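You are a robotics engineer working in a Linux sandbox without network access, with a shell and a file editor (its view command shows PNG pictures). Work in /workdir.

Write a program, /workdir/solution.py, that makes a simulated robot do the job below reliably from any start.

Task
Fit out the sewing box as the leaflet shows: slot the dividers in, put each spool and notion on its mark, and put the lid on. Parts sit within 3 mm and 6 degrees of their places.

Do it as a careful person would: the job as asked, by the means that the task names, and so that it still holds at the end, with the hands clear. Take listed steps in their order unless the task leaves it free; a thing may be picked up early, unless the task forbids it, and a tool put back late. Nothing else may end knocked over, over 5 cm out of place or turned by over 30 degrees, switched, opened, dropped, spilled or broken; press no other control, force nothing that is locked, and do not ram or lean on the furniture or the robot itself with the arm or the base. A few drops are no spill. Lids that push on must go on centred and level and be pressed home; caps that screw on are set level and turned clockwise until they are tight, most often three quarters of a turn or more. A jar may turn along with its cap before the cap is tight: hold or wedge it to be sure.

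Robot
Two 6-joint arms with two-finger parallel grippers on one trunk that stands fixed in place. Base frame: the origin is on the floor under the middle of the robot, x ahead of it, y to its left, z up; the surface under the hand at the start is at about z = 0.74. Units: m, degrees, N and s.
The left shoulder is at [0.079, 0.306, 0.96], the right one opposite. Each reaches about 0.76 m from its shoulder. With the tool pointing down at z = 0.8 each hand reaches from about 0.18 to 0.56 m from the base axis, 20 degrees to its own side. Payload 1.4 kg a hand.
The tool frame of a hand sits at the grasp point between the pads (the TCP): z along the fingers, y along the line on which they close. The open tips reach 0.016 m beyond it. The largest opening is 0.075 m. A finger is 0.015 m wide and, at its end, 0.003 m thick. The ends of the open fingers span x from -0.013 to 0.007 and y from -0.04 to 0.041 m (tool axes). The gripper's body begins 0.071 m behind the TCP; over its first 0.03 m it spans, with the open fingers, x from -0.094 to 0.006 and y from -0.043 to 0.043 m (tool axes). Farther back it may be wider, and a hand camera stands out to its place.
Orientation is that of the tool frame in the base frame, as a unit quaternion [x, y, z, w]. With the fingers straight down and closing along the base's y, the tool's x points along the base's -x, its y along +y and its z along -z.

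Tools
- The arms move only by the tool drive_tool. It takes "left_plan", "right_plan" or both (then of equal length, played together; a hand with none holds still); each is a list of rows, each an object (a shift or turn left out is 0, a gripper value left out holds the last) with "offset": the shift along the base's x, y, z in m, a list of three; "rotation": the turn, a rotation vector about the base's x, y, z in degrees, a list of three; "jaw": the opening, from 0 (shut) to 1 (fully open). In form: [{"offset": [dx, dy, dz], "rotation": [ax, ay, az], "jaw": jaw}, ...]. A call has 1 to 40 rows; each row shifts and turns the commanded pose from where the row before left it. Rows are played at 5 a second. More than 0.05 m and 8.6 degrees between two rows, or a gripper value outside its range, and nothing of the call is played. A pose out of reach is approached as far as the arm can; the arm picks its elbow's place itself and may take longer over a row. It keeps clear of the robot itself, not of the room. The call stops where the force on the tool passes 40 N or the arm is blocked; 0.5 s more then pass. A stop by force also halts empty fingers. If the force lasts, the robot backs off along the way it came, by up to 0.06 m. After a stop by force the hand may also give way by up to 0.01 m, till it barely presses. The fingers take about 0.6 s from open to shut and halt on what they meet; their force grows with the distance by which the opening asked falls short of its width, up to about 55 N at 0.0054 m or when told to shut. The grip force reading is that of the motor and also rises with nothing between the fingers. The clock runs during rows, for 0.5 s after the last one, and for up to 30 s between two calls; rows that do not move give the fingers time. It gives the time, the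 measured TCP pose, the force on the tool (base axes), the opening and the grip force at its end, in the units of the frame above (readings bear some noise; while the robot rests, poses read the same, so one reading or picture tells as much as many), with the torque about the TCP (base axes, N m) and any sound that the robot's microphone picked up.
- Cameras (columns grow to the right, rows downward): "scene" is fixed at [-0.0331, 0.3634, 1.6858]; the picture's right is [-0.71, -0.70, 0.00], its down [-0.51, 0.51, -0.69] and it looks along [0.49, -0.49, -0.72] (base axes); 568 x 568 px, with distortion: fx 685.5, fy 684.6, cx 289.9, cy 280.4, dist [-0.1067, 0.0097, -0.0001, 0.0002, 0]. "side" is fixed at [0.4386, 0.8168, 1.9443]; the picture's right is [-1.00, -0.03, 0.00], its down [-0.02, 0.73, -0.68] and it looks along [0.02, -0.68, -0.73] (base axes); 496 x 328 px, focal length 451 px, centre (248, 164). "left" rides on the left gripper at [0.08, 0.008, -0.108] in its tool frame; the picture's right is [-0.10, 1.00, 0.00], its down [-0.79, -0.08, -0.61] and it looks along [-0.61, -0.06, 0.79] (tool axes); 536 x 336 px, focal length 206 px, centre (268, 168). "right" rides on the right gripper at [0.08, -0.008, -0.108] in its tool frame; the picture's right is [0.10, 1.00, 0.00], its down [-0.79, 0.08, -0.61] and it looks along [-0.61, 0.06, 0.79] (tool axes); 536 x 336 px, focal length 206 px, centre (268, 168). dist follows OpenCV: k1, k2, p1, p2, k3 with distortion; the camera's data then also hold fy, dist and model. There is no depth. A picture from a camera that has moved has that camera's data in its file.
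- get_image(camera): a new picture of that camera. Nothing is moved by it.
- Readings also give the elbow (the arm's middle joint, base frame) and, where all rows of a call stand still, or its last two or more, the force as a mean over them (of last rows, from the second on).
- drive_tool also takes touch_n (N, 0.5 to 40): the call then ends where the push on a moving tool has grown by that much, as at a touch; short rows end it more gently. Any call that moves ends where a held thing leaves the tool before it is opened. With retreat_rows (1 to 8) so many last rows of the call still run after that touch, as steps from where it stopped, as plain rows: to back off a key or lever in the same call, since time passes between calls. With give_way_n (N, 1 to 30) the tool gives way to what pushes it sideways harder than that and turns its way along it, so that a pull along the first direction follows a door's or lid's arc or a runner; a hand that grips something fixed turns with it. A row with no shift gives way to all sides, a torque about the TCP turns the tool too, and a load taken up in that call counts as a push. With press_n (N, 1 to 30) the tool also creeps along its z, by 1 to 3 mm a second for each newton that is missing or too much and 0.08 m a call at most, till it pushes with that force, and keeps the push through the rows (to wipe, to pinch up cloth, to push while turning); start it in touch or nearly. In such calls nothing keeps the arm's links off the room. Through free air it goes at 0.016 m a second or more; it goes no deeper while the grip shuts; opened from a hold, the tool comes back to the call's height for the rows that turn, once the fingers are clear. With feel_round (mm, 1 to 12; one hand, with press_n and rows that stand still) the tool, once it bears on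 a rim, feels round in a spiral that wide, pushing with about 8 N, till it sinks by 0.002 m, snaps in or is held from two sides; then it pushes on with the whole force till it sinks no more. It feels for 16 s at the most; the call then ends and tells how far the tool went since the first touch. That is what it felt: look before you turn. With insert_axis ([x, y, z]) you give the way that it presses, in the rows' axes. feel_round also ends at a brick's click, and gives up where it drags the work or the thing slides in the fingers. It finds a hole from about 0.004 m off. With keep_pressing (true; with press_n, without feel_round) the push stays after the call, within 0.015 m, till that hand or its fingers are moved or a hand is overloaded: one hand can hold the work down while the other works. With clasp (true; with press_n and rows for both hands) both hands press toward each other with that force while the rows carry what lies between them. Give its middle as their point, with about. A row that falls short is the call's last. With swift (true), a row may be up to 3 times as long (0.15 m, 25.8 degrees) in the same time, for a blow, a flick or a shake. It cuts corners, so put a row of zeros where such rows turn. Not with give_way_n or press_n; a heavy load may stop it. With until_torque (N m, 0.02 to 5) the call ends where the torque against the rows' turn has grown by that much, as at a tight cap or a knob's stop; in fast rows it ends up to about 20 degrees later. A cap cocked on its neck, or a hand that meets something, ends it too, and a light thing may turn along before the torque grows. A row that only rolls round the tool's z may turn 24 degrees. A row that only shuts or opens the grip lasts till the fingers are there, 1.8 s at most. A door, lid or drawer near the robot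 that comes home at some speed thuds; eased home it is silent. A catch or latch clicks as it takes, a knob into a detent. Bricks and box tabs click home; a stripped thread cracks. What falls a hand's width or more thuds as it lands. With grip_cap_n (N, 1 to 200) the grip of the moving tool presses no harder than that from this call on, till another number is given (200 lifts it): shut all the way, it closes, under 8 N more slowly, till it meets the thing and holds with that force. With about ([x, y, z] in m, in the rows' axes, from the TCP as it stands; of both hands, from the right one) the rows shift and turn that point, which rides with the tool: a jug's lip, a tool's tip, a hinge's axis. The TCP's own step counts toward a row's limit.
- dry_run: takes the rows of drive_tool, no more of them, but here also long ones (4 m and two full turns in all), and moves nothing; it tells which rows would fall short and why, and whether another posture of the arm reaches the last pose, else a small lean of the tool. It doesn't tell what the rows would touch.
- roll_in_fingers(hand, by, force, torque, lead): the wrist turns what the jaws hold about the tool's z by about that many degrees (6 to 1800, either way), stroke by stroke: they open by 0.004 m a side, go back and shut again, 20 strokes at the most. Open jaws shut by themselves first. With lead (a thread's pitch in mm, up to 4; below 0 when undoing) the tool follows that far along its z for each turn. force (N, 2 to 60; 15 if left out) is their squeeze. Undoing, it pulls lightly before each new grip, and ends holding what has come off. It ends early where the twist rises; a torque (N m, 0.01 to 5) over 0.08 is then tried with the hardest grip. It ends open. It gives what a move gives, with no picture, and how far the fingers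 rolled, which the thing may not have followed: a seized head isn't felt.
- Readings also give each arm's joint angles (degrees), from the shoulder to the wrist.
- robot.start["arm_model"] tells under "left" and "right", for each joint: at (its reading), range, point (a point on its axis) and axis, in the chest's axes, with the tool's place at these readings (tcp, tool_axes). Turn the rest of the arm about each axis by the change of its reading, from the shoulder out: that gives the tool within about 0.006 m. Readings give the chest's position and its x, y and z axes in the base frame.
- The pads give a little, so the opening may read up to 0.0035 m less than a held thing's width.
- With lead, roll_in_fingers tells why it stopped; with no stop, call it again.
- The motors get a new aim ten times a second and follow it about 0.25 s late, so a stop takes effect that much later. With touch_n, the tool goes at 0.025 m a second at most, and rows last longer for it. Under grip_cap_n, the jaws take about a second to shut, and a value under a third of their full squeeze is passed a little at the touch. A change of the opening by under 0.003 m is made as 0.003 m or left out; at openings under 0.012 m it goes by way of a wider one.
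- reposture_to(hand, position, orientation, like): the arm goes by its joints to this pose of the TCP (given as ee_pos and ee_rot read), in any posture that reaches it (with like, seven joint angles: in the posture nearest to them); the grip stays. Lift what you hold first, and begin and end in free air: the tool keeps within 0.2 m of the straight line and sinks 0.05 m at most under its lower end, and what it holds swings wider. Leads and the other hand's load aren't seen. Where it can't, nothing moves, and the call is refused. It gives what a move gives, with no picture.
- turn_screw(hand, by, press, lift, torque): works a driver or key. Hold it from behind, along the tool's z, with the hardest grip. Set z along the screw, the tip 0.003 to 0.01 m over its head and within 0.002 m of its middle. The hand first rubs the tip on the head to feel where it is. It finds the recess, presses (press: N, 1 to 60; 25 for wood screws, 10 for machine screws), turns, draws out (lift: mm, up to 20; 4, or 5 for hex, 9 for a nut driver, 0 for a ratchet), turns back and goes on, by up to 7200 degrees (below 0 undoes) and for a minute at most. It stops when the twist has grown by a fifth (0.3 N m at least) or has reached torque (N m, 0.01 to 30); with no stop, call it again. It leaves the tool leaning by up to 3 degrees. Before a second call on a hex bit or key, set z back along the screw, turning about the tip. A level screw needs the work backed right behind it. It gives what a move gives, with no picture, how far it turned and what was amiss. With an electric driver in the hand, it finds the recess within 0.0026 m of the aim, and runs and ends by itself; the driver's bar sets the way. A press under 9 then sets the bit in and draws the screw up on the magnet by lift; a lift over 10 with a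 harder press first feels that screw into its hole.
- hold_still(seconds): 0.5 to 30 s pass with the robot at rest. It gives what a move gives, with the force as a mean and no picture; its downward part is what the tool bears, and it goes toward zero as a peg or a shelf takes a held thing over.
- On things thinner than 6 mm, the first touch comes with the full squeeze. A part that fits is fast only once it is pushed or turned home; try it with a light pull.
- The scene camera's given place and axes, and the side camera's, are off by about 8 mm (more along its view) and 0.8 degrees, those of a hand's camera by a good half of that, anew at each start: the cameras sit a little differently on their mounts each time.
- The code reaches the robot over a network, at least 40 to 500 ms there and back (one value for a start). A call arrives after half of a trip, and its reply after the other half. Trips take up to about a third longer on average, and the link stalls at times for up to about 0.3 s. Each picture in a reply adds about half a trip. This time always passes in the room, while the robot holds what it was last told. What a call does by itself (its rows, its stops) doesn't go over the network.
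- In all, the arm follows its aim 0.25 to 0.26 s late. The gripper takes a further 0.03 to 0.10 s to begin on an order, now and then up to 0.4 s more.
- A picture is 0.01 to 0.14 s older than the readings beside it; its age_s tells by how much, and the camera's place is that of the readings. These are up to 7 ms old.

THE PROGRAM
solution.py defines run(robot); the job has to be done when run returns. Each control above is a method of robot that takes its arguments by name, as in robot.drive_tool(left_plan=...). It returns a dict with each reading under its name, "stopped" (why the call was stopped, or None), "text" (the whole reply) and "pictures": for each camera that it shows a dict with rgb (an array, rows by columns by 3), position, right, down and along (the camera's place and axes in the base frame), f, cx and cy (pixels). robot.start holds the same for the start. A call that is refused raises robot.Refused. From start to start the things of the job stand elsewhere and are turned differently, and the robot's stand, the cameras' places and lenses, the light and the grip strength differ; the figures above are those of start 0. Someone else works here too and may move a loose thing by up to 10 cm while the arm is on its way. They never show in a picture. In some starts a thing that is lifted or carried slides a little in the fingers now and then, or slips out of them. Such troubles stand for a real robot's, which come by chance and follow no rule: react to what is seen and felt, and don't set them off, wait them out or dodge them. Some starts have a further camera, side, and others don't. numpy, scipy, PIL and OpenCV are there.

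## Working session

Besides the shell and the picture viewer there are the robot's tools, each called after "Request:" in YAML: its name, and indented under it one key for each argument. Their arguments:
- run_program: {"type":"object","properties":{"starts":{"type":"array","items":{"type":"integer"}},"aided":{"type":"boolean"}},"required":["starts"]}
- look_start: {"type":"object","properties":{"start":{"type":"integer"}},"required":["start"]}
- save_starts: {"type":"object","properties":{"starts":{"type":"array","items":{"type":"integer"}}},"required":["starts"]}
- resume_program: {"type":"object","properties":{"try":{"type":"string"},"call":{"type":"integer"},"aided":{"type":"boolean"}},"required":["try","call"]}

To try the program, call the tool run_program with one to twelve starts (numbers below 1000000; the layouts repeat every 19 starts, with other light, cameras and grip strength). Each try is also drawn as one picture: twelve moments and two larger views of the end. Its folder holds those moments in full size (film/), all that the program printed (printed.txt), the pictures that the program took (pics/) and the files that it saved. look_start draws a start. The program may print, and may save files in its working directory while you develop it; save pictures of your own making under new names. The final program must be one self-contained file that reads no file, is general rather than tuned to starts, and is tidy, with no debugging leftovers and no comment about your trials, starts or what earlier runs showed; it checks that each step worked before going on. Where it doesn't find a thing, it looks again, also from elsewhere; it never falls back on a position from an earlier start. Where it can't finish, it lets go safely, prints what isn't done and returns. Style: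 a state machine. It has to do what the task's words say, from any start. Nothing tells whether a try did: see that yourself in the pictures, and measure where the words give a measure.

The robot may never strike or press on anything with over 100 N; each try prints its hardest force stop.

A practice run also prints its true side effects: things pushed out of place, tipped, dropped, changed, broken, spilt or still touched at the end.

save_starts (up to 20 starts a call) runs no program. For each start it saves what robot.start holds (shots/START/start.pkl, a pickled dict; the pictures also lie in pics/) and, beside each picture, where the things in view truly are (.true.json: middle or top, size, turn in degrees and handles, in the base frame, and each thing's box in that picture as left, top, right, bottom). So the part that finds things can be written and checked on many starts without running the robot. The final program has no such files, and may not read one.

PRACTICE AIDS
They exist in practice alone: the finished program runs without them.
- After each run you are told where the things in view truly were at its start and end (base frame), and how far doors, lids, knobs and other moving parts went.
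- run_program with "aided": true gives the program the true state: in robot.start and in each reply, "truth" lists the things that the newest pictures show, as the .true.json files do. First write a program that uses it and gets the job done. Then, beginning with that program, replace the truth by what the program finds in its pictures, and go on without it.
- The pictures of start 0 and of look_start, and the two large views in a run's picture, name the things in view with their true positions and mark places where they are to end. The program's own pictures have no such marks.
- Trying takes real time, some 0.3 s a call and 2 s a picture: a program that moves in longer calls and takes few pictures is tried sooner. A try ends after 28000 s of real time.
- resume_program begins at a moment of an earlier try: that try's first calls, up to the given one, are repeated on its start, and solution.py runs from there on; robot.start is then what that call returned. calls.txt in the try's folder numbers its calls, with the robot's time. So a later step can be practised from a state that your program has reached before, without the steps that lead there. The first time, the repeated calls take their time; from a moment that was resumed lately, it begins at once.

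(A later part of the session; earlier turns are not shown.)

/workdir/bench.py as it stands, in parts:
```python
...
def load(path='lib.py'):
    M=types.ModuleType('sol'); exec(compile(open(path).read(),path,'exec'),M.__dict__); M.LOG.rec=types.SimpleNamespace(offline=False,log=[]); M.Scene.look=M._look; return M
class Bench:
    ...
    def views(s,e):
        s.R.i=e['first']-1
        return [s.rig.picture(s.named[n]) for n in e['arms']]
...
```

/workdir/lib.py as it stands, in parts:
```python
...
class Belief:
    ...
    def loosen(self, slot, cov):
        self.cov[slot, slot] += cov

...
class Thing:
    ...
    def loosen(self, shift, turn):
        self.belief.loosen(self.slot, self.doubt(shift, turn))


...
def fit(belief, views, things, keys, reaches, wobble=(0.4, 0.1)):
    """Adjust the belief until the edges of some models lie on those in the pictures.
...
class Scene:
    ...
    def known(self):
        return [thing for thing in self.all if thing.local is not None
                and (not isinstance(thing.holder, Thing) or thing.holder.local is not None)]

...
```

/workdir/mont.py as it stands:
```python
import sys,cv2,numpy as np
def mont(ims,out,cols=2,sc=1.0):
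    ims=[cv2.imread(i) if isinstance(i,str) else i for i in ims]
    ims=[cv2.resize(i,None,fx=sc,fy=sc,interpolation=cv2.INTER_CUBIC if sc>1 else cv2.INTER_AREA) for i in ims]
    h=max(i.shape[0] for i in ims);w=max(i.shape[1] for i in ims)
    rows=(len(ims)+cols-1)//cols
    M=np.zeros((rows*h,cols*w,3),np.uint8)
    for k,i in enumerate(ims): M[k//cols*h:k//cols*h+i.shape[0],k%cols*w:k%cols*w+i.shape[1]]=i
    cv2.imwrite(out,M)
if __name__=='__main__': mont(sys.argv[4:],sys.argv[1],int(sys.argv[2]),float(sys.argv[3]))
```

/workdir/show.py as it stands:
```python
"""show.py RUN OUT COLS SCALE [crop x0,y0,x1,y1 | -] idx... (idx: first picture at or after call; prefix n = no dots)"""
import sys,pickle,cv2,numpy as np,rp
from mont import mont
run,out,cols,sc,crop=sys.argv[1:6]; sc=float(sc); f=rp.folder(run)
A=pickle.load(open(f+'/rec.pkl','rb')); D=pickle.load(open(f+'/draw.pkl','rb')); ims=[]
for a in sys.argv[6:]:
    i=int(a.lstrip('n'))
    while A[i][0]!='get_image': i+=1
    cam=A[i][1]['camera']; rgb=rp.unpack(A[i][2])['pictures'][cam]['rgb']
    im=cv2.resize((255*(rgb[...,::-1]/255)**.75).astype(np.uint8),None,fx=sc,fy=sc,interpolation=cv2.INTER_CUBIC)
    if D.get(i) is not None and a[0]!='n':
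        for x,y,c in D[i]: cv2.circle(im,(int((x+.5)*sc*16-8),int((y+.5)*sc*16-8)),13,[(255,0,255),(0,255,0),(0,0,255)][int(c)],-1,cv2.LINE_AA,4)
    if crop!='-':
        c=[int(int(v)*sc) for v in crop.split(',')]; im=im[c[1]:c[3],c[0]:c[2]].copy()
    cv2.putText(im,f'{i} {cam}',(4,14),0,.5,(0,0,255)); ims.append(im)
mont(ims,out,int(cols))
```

View /workdir/v/a.png

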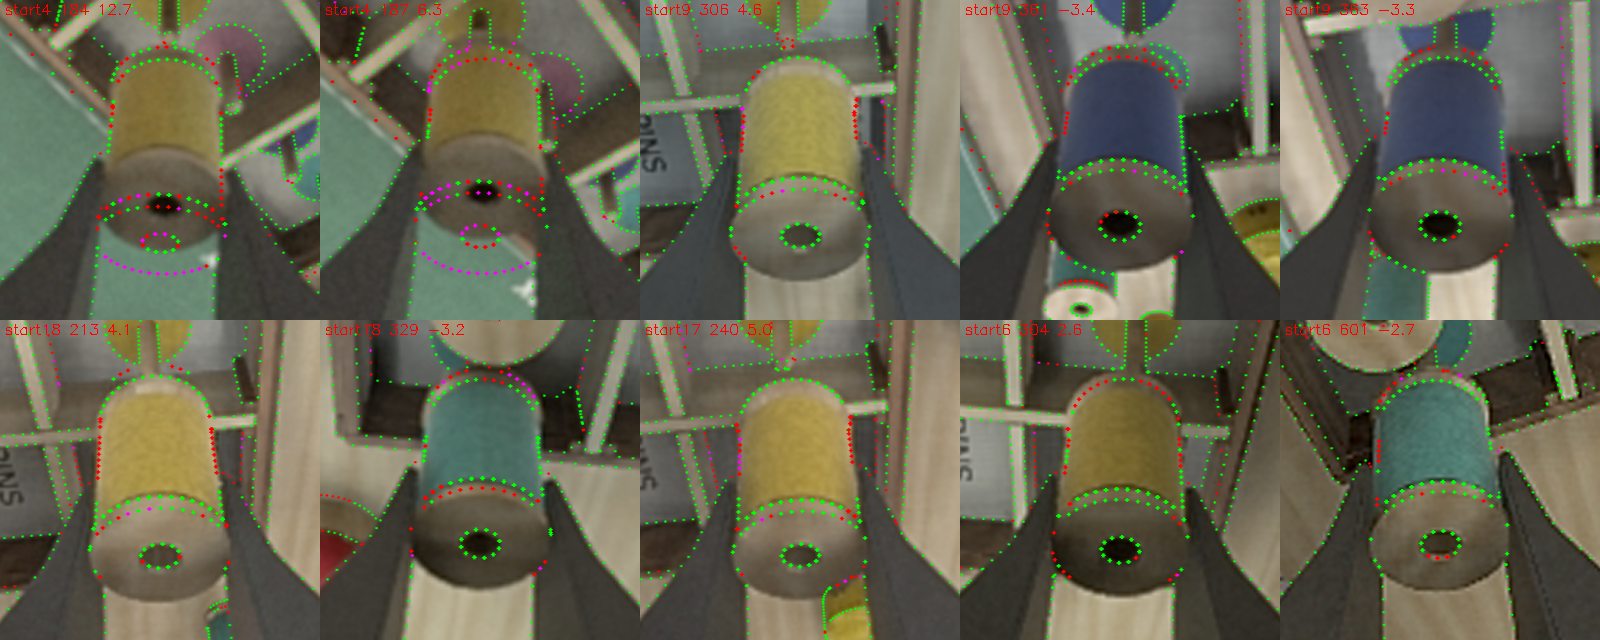

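```bash
cd /workdir; export OMP_NUM_THREADS=1 OPENBLAS_NUM_THREADS=1; awk '/^\[437 /{p=1} /^\[48[0-9] /{exit} p' runs/018_start10/log.txt | grep -E "^\[|cushion|seen" | cut -c1-150; for s in 6 8 11 32 34; do awk '/APPROACH pincushion/{p=1} p' runs/018_start$s/log.txt | awk '/LOWER pinc/{p=1} p' | grep -E "look.*cushion|seen|misfit pinc" | head -7 | sed 's/.*cushion., //' | tr -s ' ' | cut -c1-60 | paste -s | cut -c1-330; done; python show.py 018_start10 v/a.png 4 2.5 188,70,348,240 443 447 457 462 n466 n469 469 472
```

```text
[437 t=964] CHOOSE 
   plan pincushion final 0.69 ('left', 62, array([ 0.,  0., 29.]), 0)
[437 t=964] APPROACH pincushion
     look [('pincushion', 131, 0.78)]
     look [('pincushion', 145, 0.75)]
     look [('pincushion', 163, 0.65)]
[443 t=976] GRASP pincushion
     look [('pincushion', 147, 0.7)]
[447 t=985] CARRY pincushion
[448 t=992] LINE_UP pincushion
     look [('box', 191, 0.89), ('pincushion', 143, 0.7)]
   seen [ 0.1  1.1 58.   0.1  1.1 58. ] [ 0.8  0.7 -0.8]
     look [('box', 143, 0.83), ('pincushion', 149, 0.61)]
   seen [-1.3  0.4 31.5 -1.3  0.4 31.5] [ 0.1  0.  -0.3]
[451 t=995] INSERT pincushion
     look [('box', 122, 0.86), ('pincushion', 150, 0.66)]
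   seen [-1.1  1.1 17.9 -1.1  1.1 17.9] [-0.1  0.5  0.1]
[453 t=999] LOWER pincushion
     look [('box', 106, 0.86), ('pincushion', 143, 0.58)]
   seen [-1.  -0.7  1.2 -1.  -0.7  1.2] [ 0.2 -0.5  2.1]
     look [('box', 108, 0.84), ('pincushion', 131, 0.6)]
   seen [-0.1  0.2  1.3 -0.1  0.2  1.3] [-0.6  1.   1.4]
[462 t=1013] RELEASE pincushion
[466 t=1023] CHECK pincushion
     look [('box', 211, 0.82), ('pincushion', 136, 0.35)]
     follow pincushion 136 0.39 [   2.3 1100.5 1208.4]
     follow pincushion 137 0.39 [   2.3 1100.5 1205.3]
     follow pincushion 143 0.49 [   2.3 1100.5 1158.9]
     follow pincushion 140 0.47 [   2.3 1100.5 1154.9]
     relocate pincushion False [343.9 -71.  767.5]
   misfit pincushion [0.1 0.  0. ] 0.0 deg -69.2
[467 t=1023] CHOOSE 
[467 t=1023] REVIEW pincushion
     look [('box', 371, 0.68), ('long divider', 111, 0.78), ('first short divider', 64, 0.72), ('second short divider', 63, 0.76), ('pincushion', 83, 
     look [('box', 191, 0.81), ('long divider', 104, 0.61), ('first short divider', 76, 0.91), ('second short divider', 44, 0.9), ('pincushion', 161, 
   misfit pincushion [ 0.3 -1.7 -0.2] 0.1 deg -69.2
[472 t=1048] CHOOSE 
[472 t=1048] APPROACH lid
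[478 t=1064] GRASP lid
111, 0.58)]	 seen [-0. -0.3 1.5 -0. -0.3 1.5] [-0.9 -1.7 2.3]	123, 0.55)]	 misfit pincushion [-0.6 0.1 -0.2] 0.1 deg 57.7	87, 0.62), ('pin tin', 87, 0.84), ('measuring tape', 50, 0.7	129, 0.64), ('pin tin', 113, 0.92), ('measuring tape', 56, 0	 misfit pincushion [-0.7 0.2 -0.5] 0.2 deg 57.7
134, 0.63)]	 seen [ 0.1 -0.7 1.4 0.1 -0.7 1.4] [-0.1 1.3 2.3]	141, 0.58)]	 misfit pincushion [-0.3 0.2 -0.1] 0.1 deg 56.2	142, 0.61), ('pin tin', 187, 0.84), ('measuring tape', 65, 0	52, 0.59), ('pin tin', 71, 1.0), ('measuring tape', 62, 0.59	 misfit pincushion [ 0.4 -0. -0.1] 0.2 deg 56.2
133, 0.6)]	 seen [ 0.5 -1.6 0.8 0.5 -1.6 0.8] [0.1 0.1 2.5]	130, 0.58)]	 seen [ 0.6 -0.6 -0.5 0.6 -0.6 -0.5] [-0.7 0.5 2.7]	127, 0.46)]	 misfit pincushion [-1.1 0.1 -0.1] 0.1 deg -76.8	89, 0.7), ('pin tin', 95, 0.92), ('measuring tape', 47, 0.78
108, 0.67)]	 seen [ 1. 0.9 -0.1 1. 0.9 -0.1] [ 0.3 -0.2 1.2]	126, 0.65)]	 misfit pincushion [ 0.1 -0.8 -0.4] 0.1 deg 65.2	87, 0.7), ('pin tin', 94, 0.91), ('measuring tape', 48, 0.63	137, 0.55), ('pin tin', 114, 0.94), ('measuring tape', 58, 0	 misfit pincushion [-0.3 -0.2 -0.3] 0.4 deg 65.2
128, 0.74)]	 seen [ 0.1 -2. -1.1 0.1 -2. -1.1] [0.2 0.7 0.5]	108, 0.7)]	 seen [-0. -1.9 -1.9 -0. -1.9 -1.9] [0.1 0.5 1.5]	104, 0.72)]	 seen [ 0.3 -0.3 -2. 0.3 -0.3 -2. ] [-0.4 0.8 2.6]	119, 0.65)]
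```

View /workdir/v/a.png

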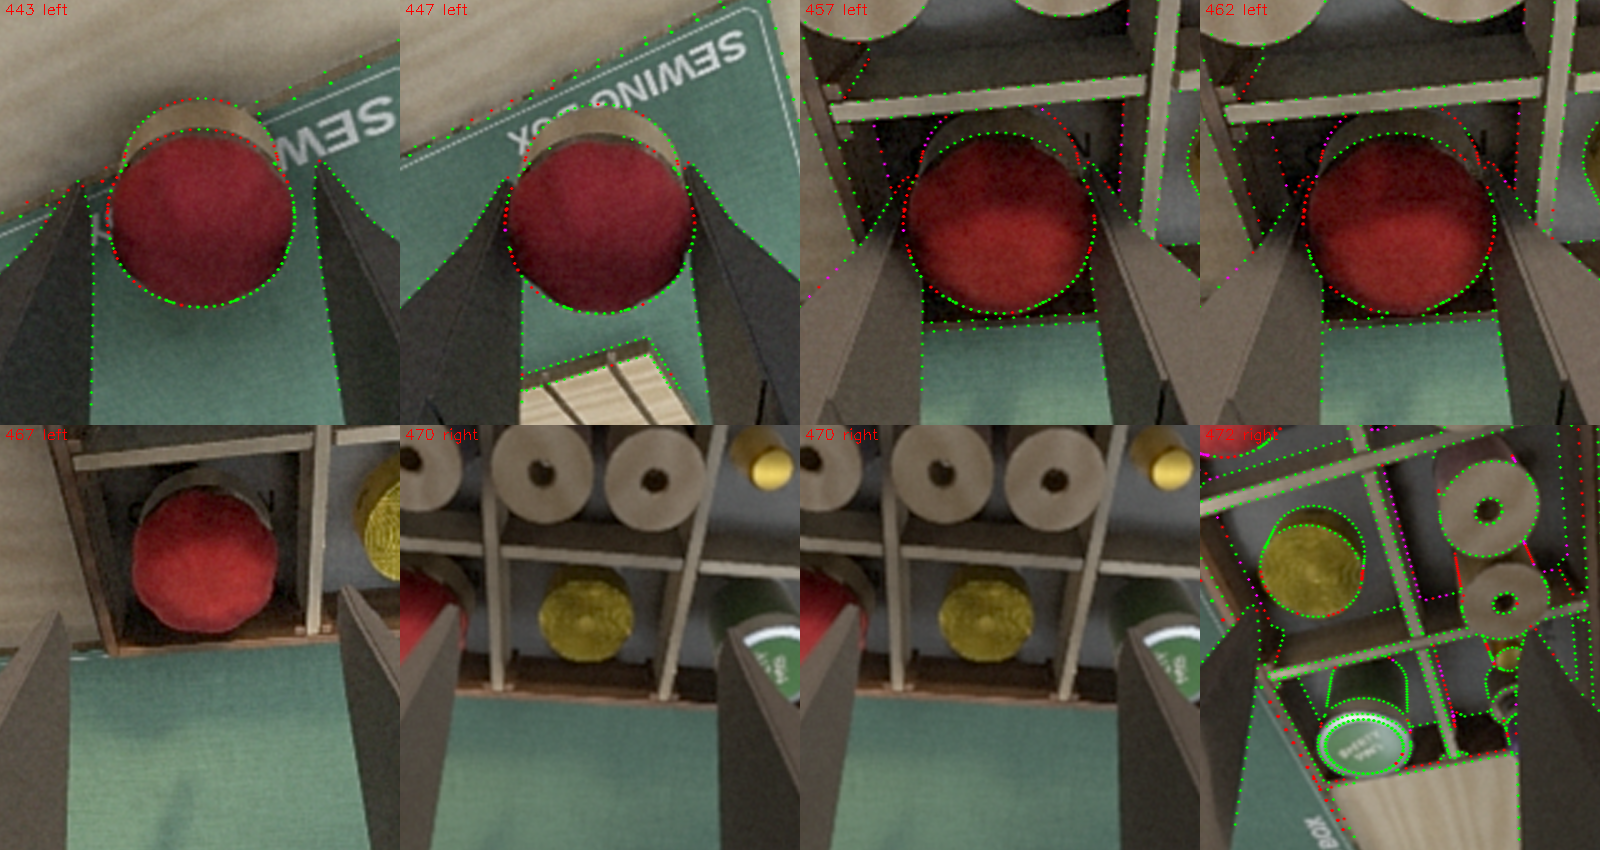

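```bash
cd /workdir; export OMP_NUM_THREADS=1 OPENBLAS_NUM_THREADS=1; awk '/^\[62 /{p=1} /^\[13[0-9] /{exit} p' runs/018_start6/log.txt | cut -c1-170 | head -64; python show.py 018_start6 v/a.png 3 1 - 70 n75 n77 n80 n110 n122
```

```text
[62 t=167] CHOOSE 
   plan box spot inf None
   plan box spot inf None
   plan box spot 0.87 ('right', 24, array([-3.5, 69. , 27.9]), 36)
[62 t=167] APPROACH box
     look [('box', 475, 0.93), ('needle case', 28, 0.05)]
     follow needle case 28 0.88 [  0.4  91.2 432.7]
     look [('box', 405, 0.95)]
     look [('box', 379, 0.93)]
[69 t=187] GRASP box
   grasp miss [-0.6  0.2 -0.3]
   width 7.8 8 54.6
     look [('box', 372, 0.92)]
[75 t=200] CARRY box
[76 t=205] SET_DOWN box
     look [('box', 388, 0.94), ('pin tin', 211, 0.21), ('blue spool', 17, 0.26), ('teal spool', 17, 0.23)]
     follow pin tin 213 0.21 [  -0.9 -465.5 -495.3]
     follow pin tin 209 0.32 [  -0.9 -465.5  159.4]
     follow pin tin 169 0.32 [  -0.9 -465.5 -188.6]
     follow pin tin 169 0.48 [  -0.9 -465.5  515.1]
     relocate pin tin True [ 501.1 -108.8  767.6]
     follow blue spool 14 0.53 [  -2.4 -531.  -603.4]
     follow blue spool 13 0.56 [  -2.4 -531.  -598. ]
     follow blue spool 17 0.59 [  -2.4 -531.  -452.3]
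     follow blue spool 18 0.82 [  -2.4 -531.  -370. ]
     follow teal spool 17 0.95 [  -0.4 -180.9  778.9]
[77 t=205] CARRY box
[78 t=220] SET_DOWN box
     look [('box', 395, 0.89)]
     look [('box', 395, 0.91)]
   set down [0.7 1.3 0.5 0.3 1.9 0.8] [ 0.4  0.6 -1.3] -3.0
[82 t=227] RELEASE box
[86 t=237] CHECK box
     look [('box', 357, 0.93)]
[87 t=237] CHOOSE 
   plan box spot 0.95 ('right', 24, array([ -0.8, -69. ,  28.9]), 8)
   plan box spot 0.95 ('right', 24, array([ -0.8, -69. ,  28.9]), 8)
[87 t=237] APPROACH box
     look [('box', 593, 0.96)]
     look [('box', 561, 0.91)]
     look [('box', 521, 0.9)]
[93 t=248] GRASP box
   grasp miss [ 0.4 -0.4 -0. ]
   width 7.8 8 54.9
     look [('box', 495, 0.9)]
[97 t=257] CARRY box
[99 t=269] SET_DOWN box
     look [('box', 510, 0.91), ('rack', 17, 0.13)]
     follow rack 16 1.0 [  2.1 134.6 150.4]
     look [('box', 511, 0.91)]
   set down [ 0.9 -1.   0.6  1.  -1.3  0.9] [-0.3 -0.9 -1.6] -3.0
[103 t=276] RELEASE box
[107 t=286] CHECK box
     look [('box', 535, 0.92), ('teal spool', 31, 0.15)]
     follow teal spool 33 0.82 [  -1.8 -663.8  390.7]
[108 t=286] CHOOSE 
   plan long divider final 1.38 ('left', 20, array([-58.5,   0. ,  28.9]), 36)
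[108 t=286] APPROACH long divider
     look [('long divider', 65, 0.83), ('needle case', 73, 0.16)]
     follow needle case 81 0.52 [  1.6 326.6 578.5]
     follow needle case 82 0.54 [  1.6 326.6 583.3]
     follow needle case 79 0.5 [  1.6 326.6 565.9]
     follow needle case 80 0.5 [  1.6 326.6 555.2]
     relocate needle case True [535.7  97.2 771.1]
```

View /workdir/v/a.png

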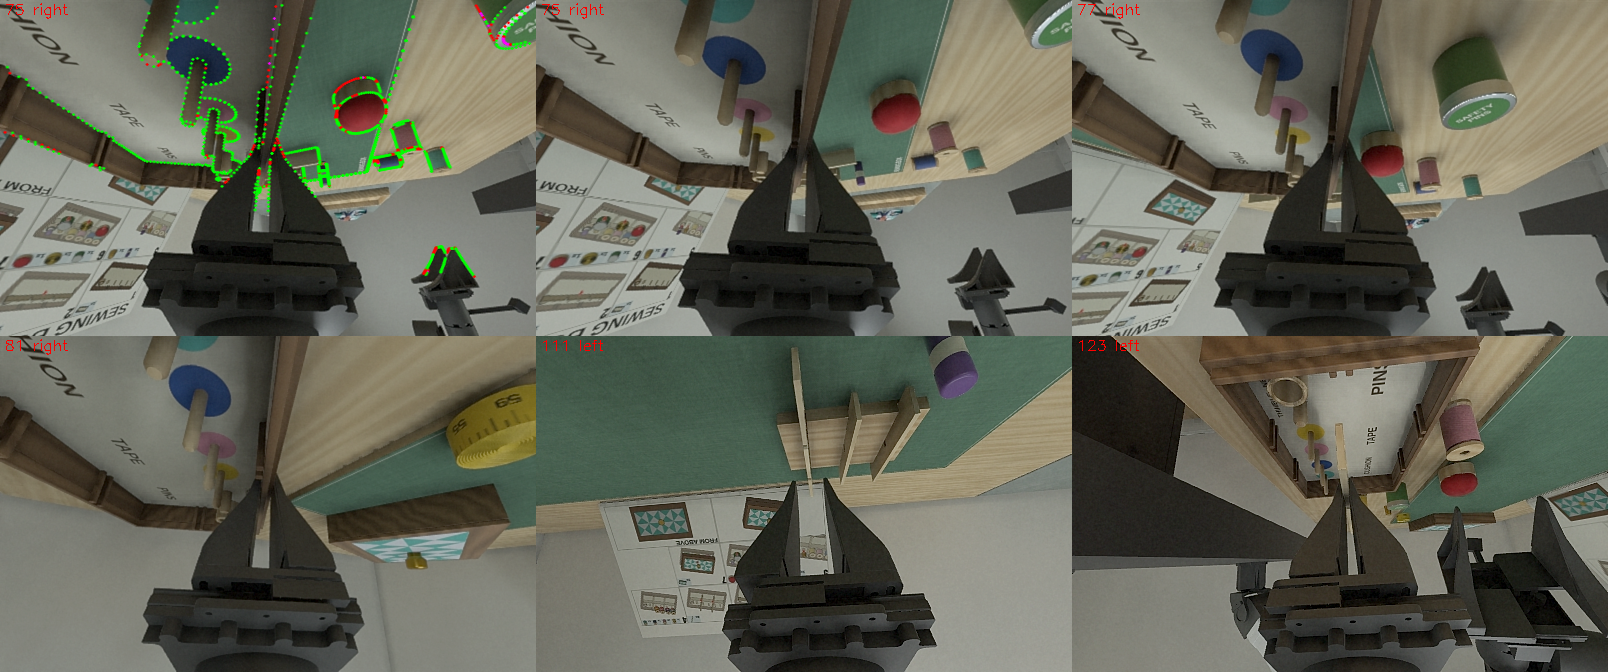

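```bash
cd /workdir; export OMP_NUM_THREADS=1 OPENBLAS_NUM_THREADS=1; cat > b_load.py <<'E'
import sys,bench,numpy as np,glob
np.set_printoptions(precision=1,suppress=True,linewidth=170)
M=bench.load('lib.py')
for run in sys.argv[1:]:
    B=bench.Bench(M,run); seen=set()
    for k,e in enumerate(B.E):
        held=[a['held'] for a in e['before']['arms'] if a['held']]
        if held and held[0] in('box','lid'):
            st=e['state'].split()[2]
            if st=='GRASP': k0=k
            if e['state'] in seen or st not in('GRASP','SET_DOWN') or st=='GRASP' and held[0]=='lid': continue
            seen.add(e['state']); arms,f=B.set(e); a=arms[0]
            # calibration and things from before the grasp
            d=B.E[k0]['before']; i=B.rig.arms.index(a); a.errors=d['arms'][i]['errors']; a.mount=d['arms'][i]['mount']
            B.scene.belief.loosen(a.play,np.diag((np.array([.3,.5,.5,1.5,1.5,1.5])*M.DEG)**2)); V=B.views(e); kn=B.scene.known()
            q=M.fit(B.scene.belief,V,kn,kn+B.scene.fingers,(20,14,10,7,5,3,2))
            print(run[4:],e['first'],st[:5],a.name[0],'play',a.errors[10:16]/M.DEG,'box at',f[0].local[:2,3],'bad',sum(q[t][0]>10 and q[t][1]<.5 for t in kn),'of',sum(q[t][0]>10 for t in kn))
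E
(python b_load.py 018_start6 018_start8 017_start12 017_start14 017_start15 > /tmp/t1.txt 2>&1 & python b_load.py 017_start18 017_start9 016_start3 016_start4 016_start17 > /tmp/t2.txt 2>&1; wait); cat /tmp/t1.txt /tmp/t2.txt
```

```text
start6 75 GRASP r play [-0.2 -0.2  0.8  0.7 -0.2 -0.7] box at [ 12.7 -69.1] bad 0 of 9
start6 77 SET_D r play [-0.2  0.2  1.5  0.9 -0.1 -0.3] box at [ 11.8 -69.1] bad 1 of 7
start6 79 SET_D r play [ 0.5  0.   0.1 -0.2  0.1  0.4] box at [ 11.7 -69.1] bad 0 of 4
start6 97 GRASP r play [-0.   0.1 -0.4  0.3  0.1  0.1] box at [ 2.3 69.2] bad 0 of 2
start6 100 SET_D r play [-0.   0.7 -1.   0.2  0.6  0.2] box at [ 2.4 69.3] bad 1 of 8
start8 50 GRASP r play [ 0.   0.2 -0.1  0.2 -0.1 -0.2] box at [  8.2 -68.9] bad 0 of 6
start8 52 SET_D r play [-0.1  0.1 -0.   0.1 -0.  -0.1] box at [  8.2 -68.9] bad 0 of 6
start8 78 GRASP r play [ 0.2  0.2  0.  -0.2  0.8  0.4] box at [ 42.8 109. ] bad 1 of 3
start8 80 SET_D r play [-0.  -0.   0.1  0.1  0.3 -0.1] box at [ 42.9 108.2] bad 1 of 11
start12 96 GRASP r play [ 0.1  0.1  0.1  0.   0.  -0.1] box at [ 12.  -69.1] bad 0 of 7
start12 98 SET_D r play [ 0.1 -0.1  0.2  0.   0.2 -0. ] box at [ 12.1 -69. ] bad 1 of 8
start12 117 GRASP r play [ 0.1  0.1  0.  -0.   0.3  0. ] box at [ 42.5 109.5] bad 0 of 3
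start12 119 SET_D r play [-0.   0.   0.3 -0.3  0.4  0. ] box at [ 42.4 109.6] bad 0 of 11
start14 95 GRASP r play [-0.1 -0.  -0.   0.4  0.2 -0.4] box at [ 14.1 -68.9] bad 0 of 4
start14 97 SET_D r play [-0.1  0.1  0.1 -0.1 -0.3  0.3] box at [ 14.4 -68.9] bad 0 of 2
start15 53 GRASP r play [ 0.1  0.1 -0.   0.   0.1  0. ] box at [-14.6 109.3] bad 0 of 3
start15 55 SET_D r play [-0.   0.2 -0.1  0.3  0.3  0. ] box at [-14.6 109.3] bad 0 of 4
start15 86 GRASP r play [-0.4 -0.2  0.1 -0.4 -0.6 -0.4] box at [ 3.3 69.2] bad 1 of 3
start15 89 SET_D r play [-0.2  0.3 -0.2 -0.   0.1 -0. ] box at [ 3.4 69.3] bad 1 of 9
start18 52 GRASP r play [-0.2  0.2 -0.   0.2  0.  -0.2] box at [ 15.3 -69. ] bad 1 of 6
start18 54 SET_D r play [-0.1  0.1  0.1  0.1 -0.2  0.2] box at [ 15.3 -68.9] bad 0 of 6
start9 118 GRASP r play [0.3 0.3 0.3 0.2 0.  0.8] box at [ 10.2 -69. ] bad 1 of 6
start9 120 SET_D r play [-0.1  0.3 -0.   0.1 -0.2 -0.1] box at [ 10.3 -69. ] bad 0 of 4
start9 139 GRASP l play [-0.1  0.1  0.   0.2 -0.3 -0.1] box at [  32.8 -109.2] bad 0 of 6
start9 141 SET_D l play [ 0.1 -0.   0.2 -0.1 -0.3  0. ] box at [  32.7 -109.2] bad 0 of 12
start3 51 GRASP r play [-0.   0.2  0.1 -0.2  0.2 -0. ] box at [-13.7 109.2] bad 0 of 3
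start3 53 SET_D r play [-0.   0.2  0.2 -0.4  0.1 -0.1] box at [-13.6 109.2] bad 0 of 4
start3 73 GRASP r play [-0.2 -0.3  0.5 -0.5 -0.5  0. ] box at [ 3.1 69.1] bad 0 of 6
start3 76 SET_D r play [-0.   0.3 -0.2  0.2  0.5 -0.1] box at [ 3.2 69.2] bad 0 of 6
start4 54 GRASP r play [-0.1  0.3 -0.   0.   0.1  0.1] box at [  2.5 -68.9] bad 1 of 8
start4 56 SET_D r play [-0.   0.2 -0.1  0.1 -0.3  0.1] box at [  2.5 -68.9] bad 0 of 3
start17 55 GRASP r play [-0.  -0.  -0.   0.1 -0.1  0.4] box at [12.2 69.3] bad 0 of 2
start17 57 SET_D r play [-0.3 -0.4  0.4  0.5 -0.1 -0.3] box at [12.1 69.4] bad 0 of 6
```

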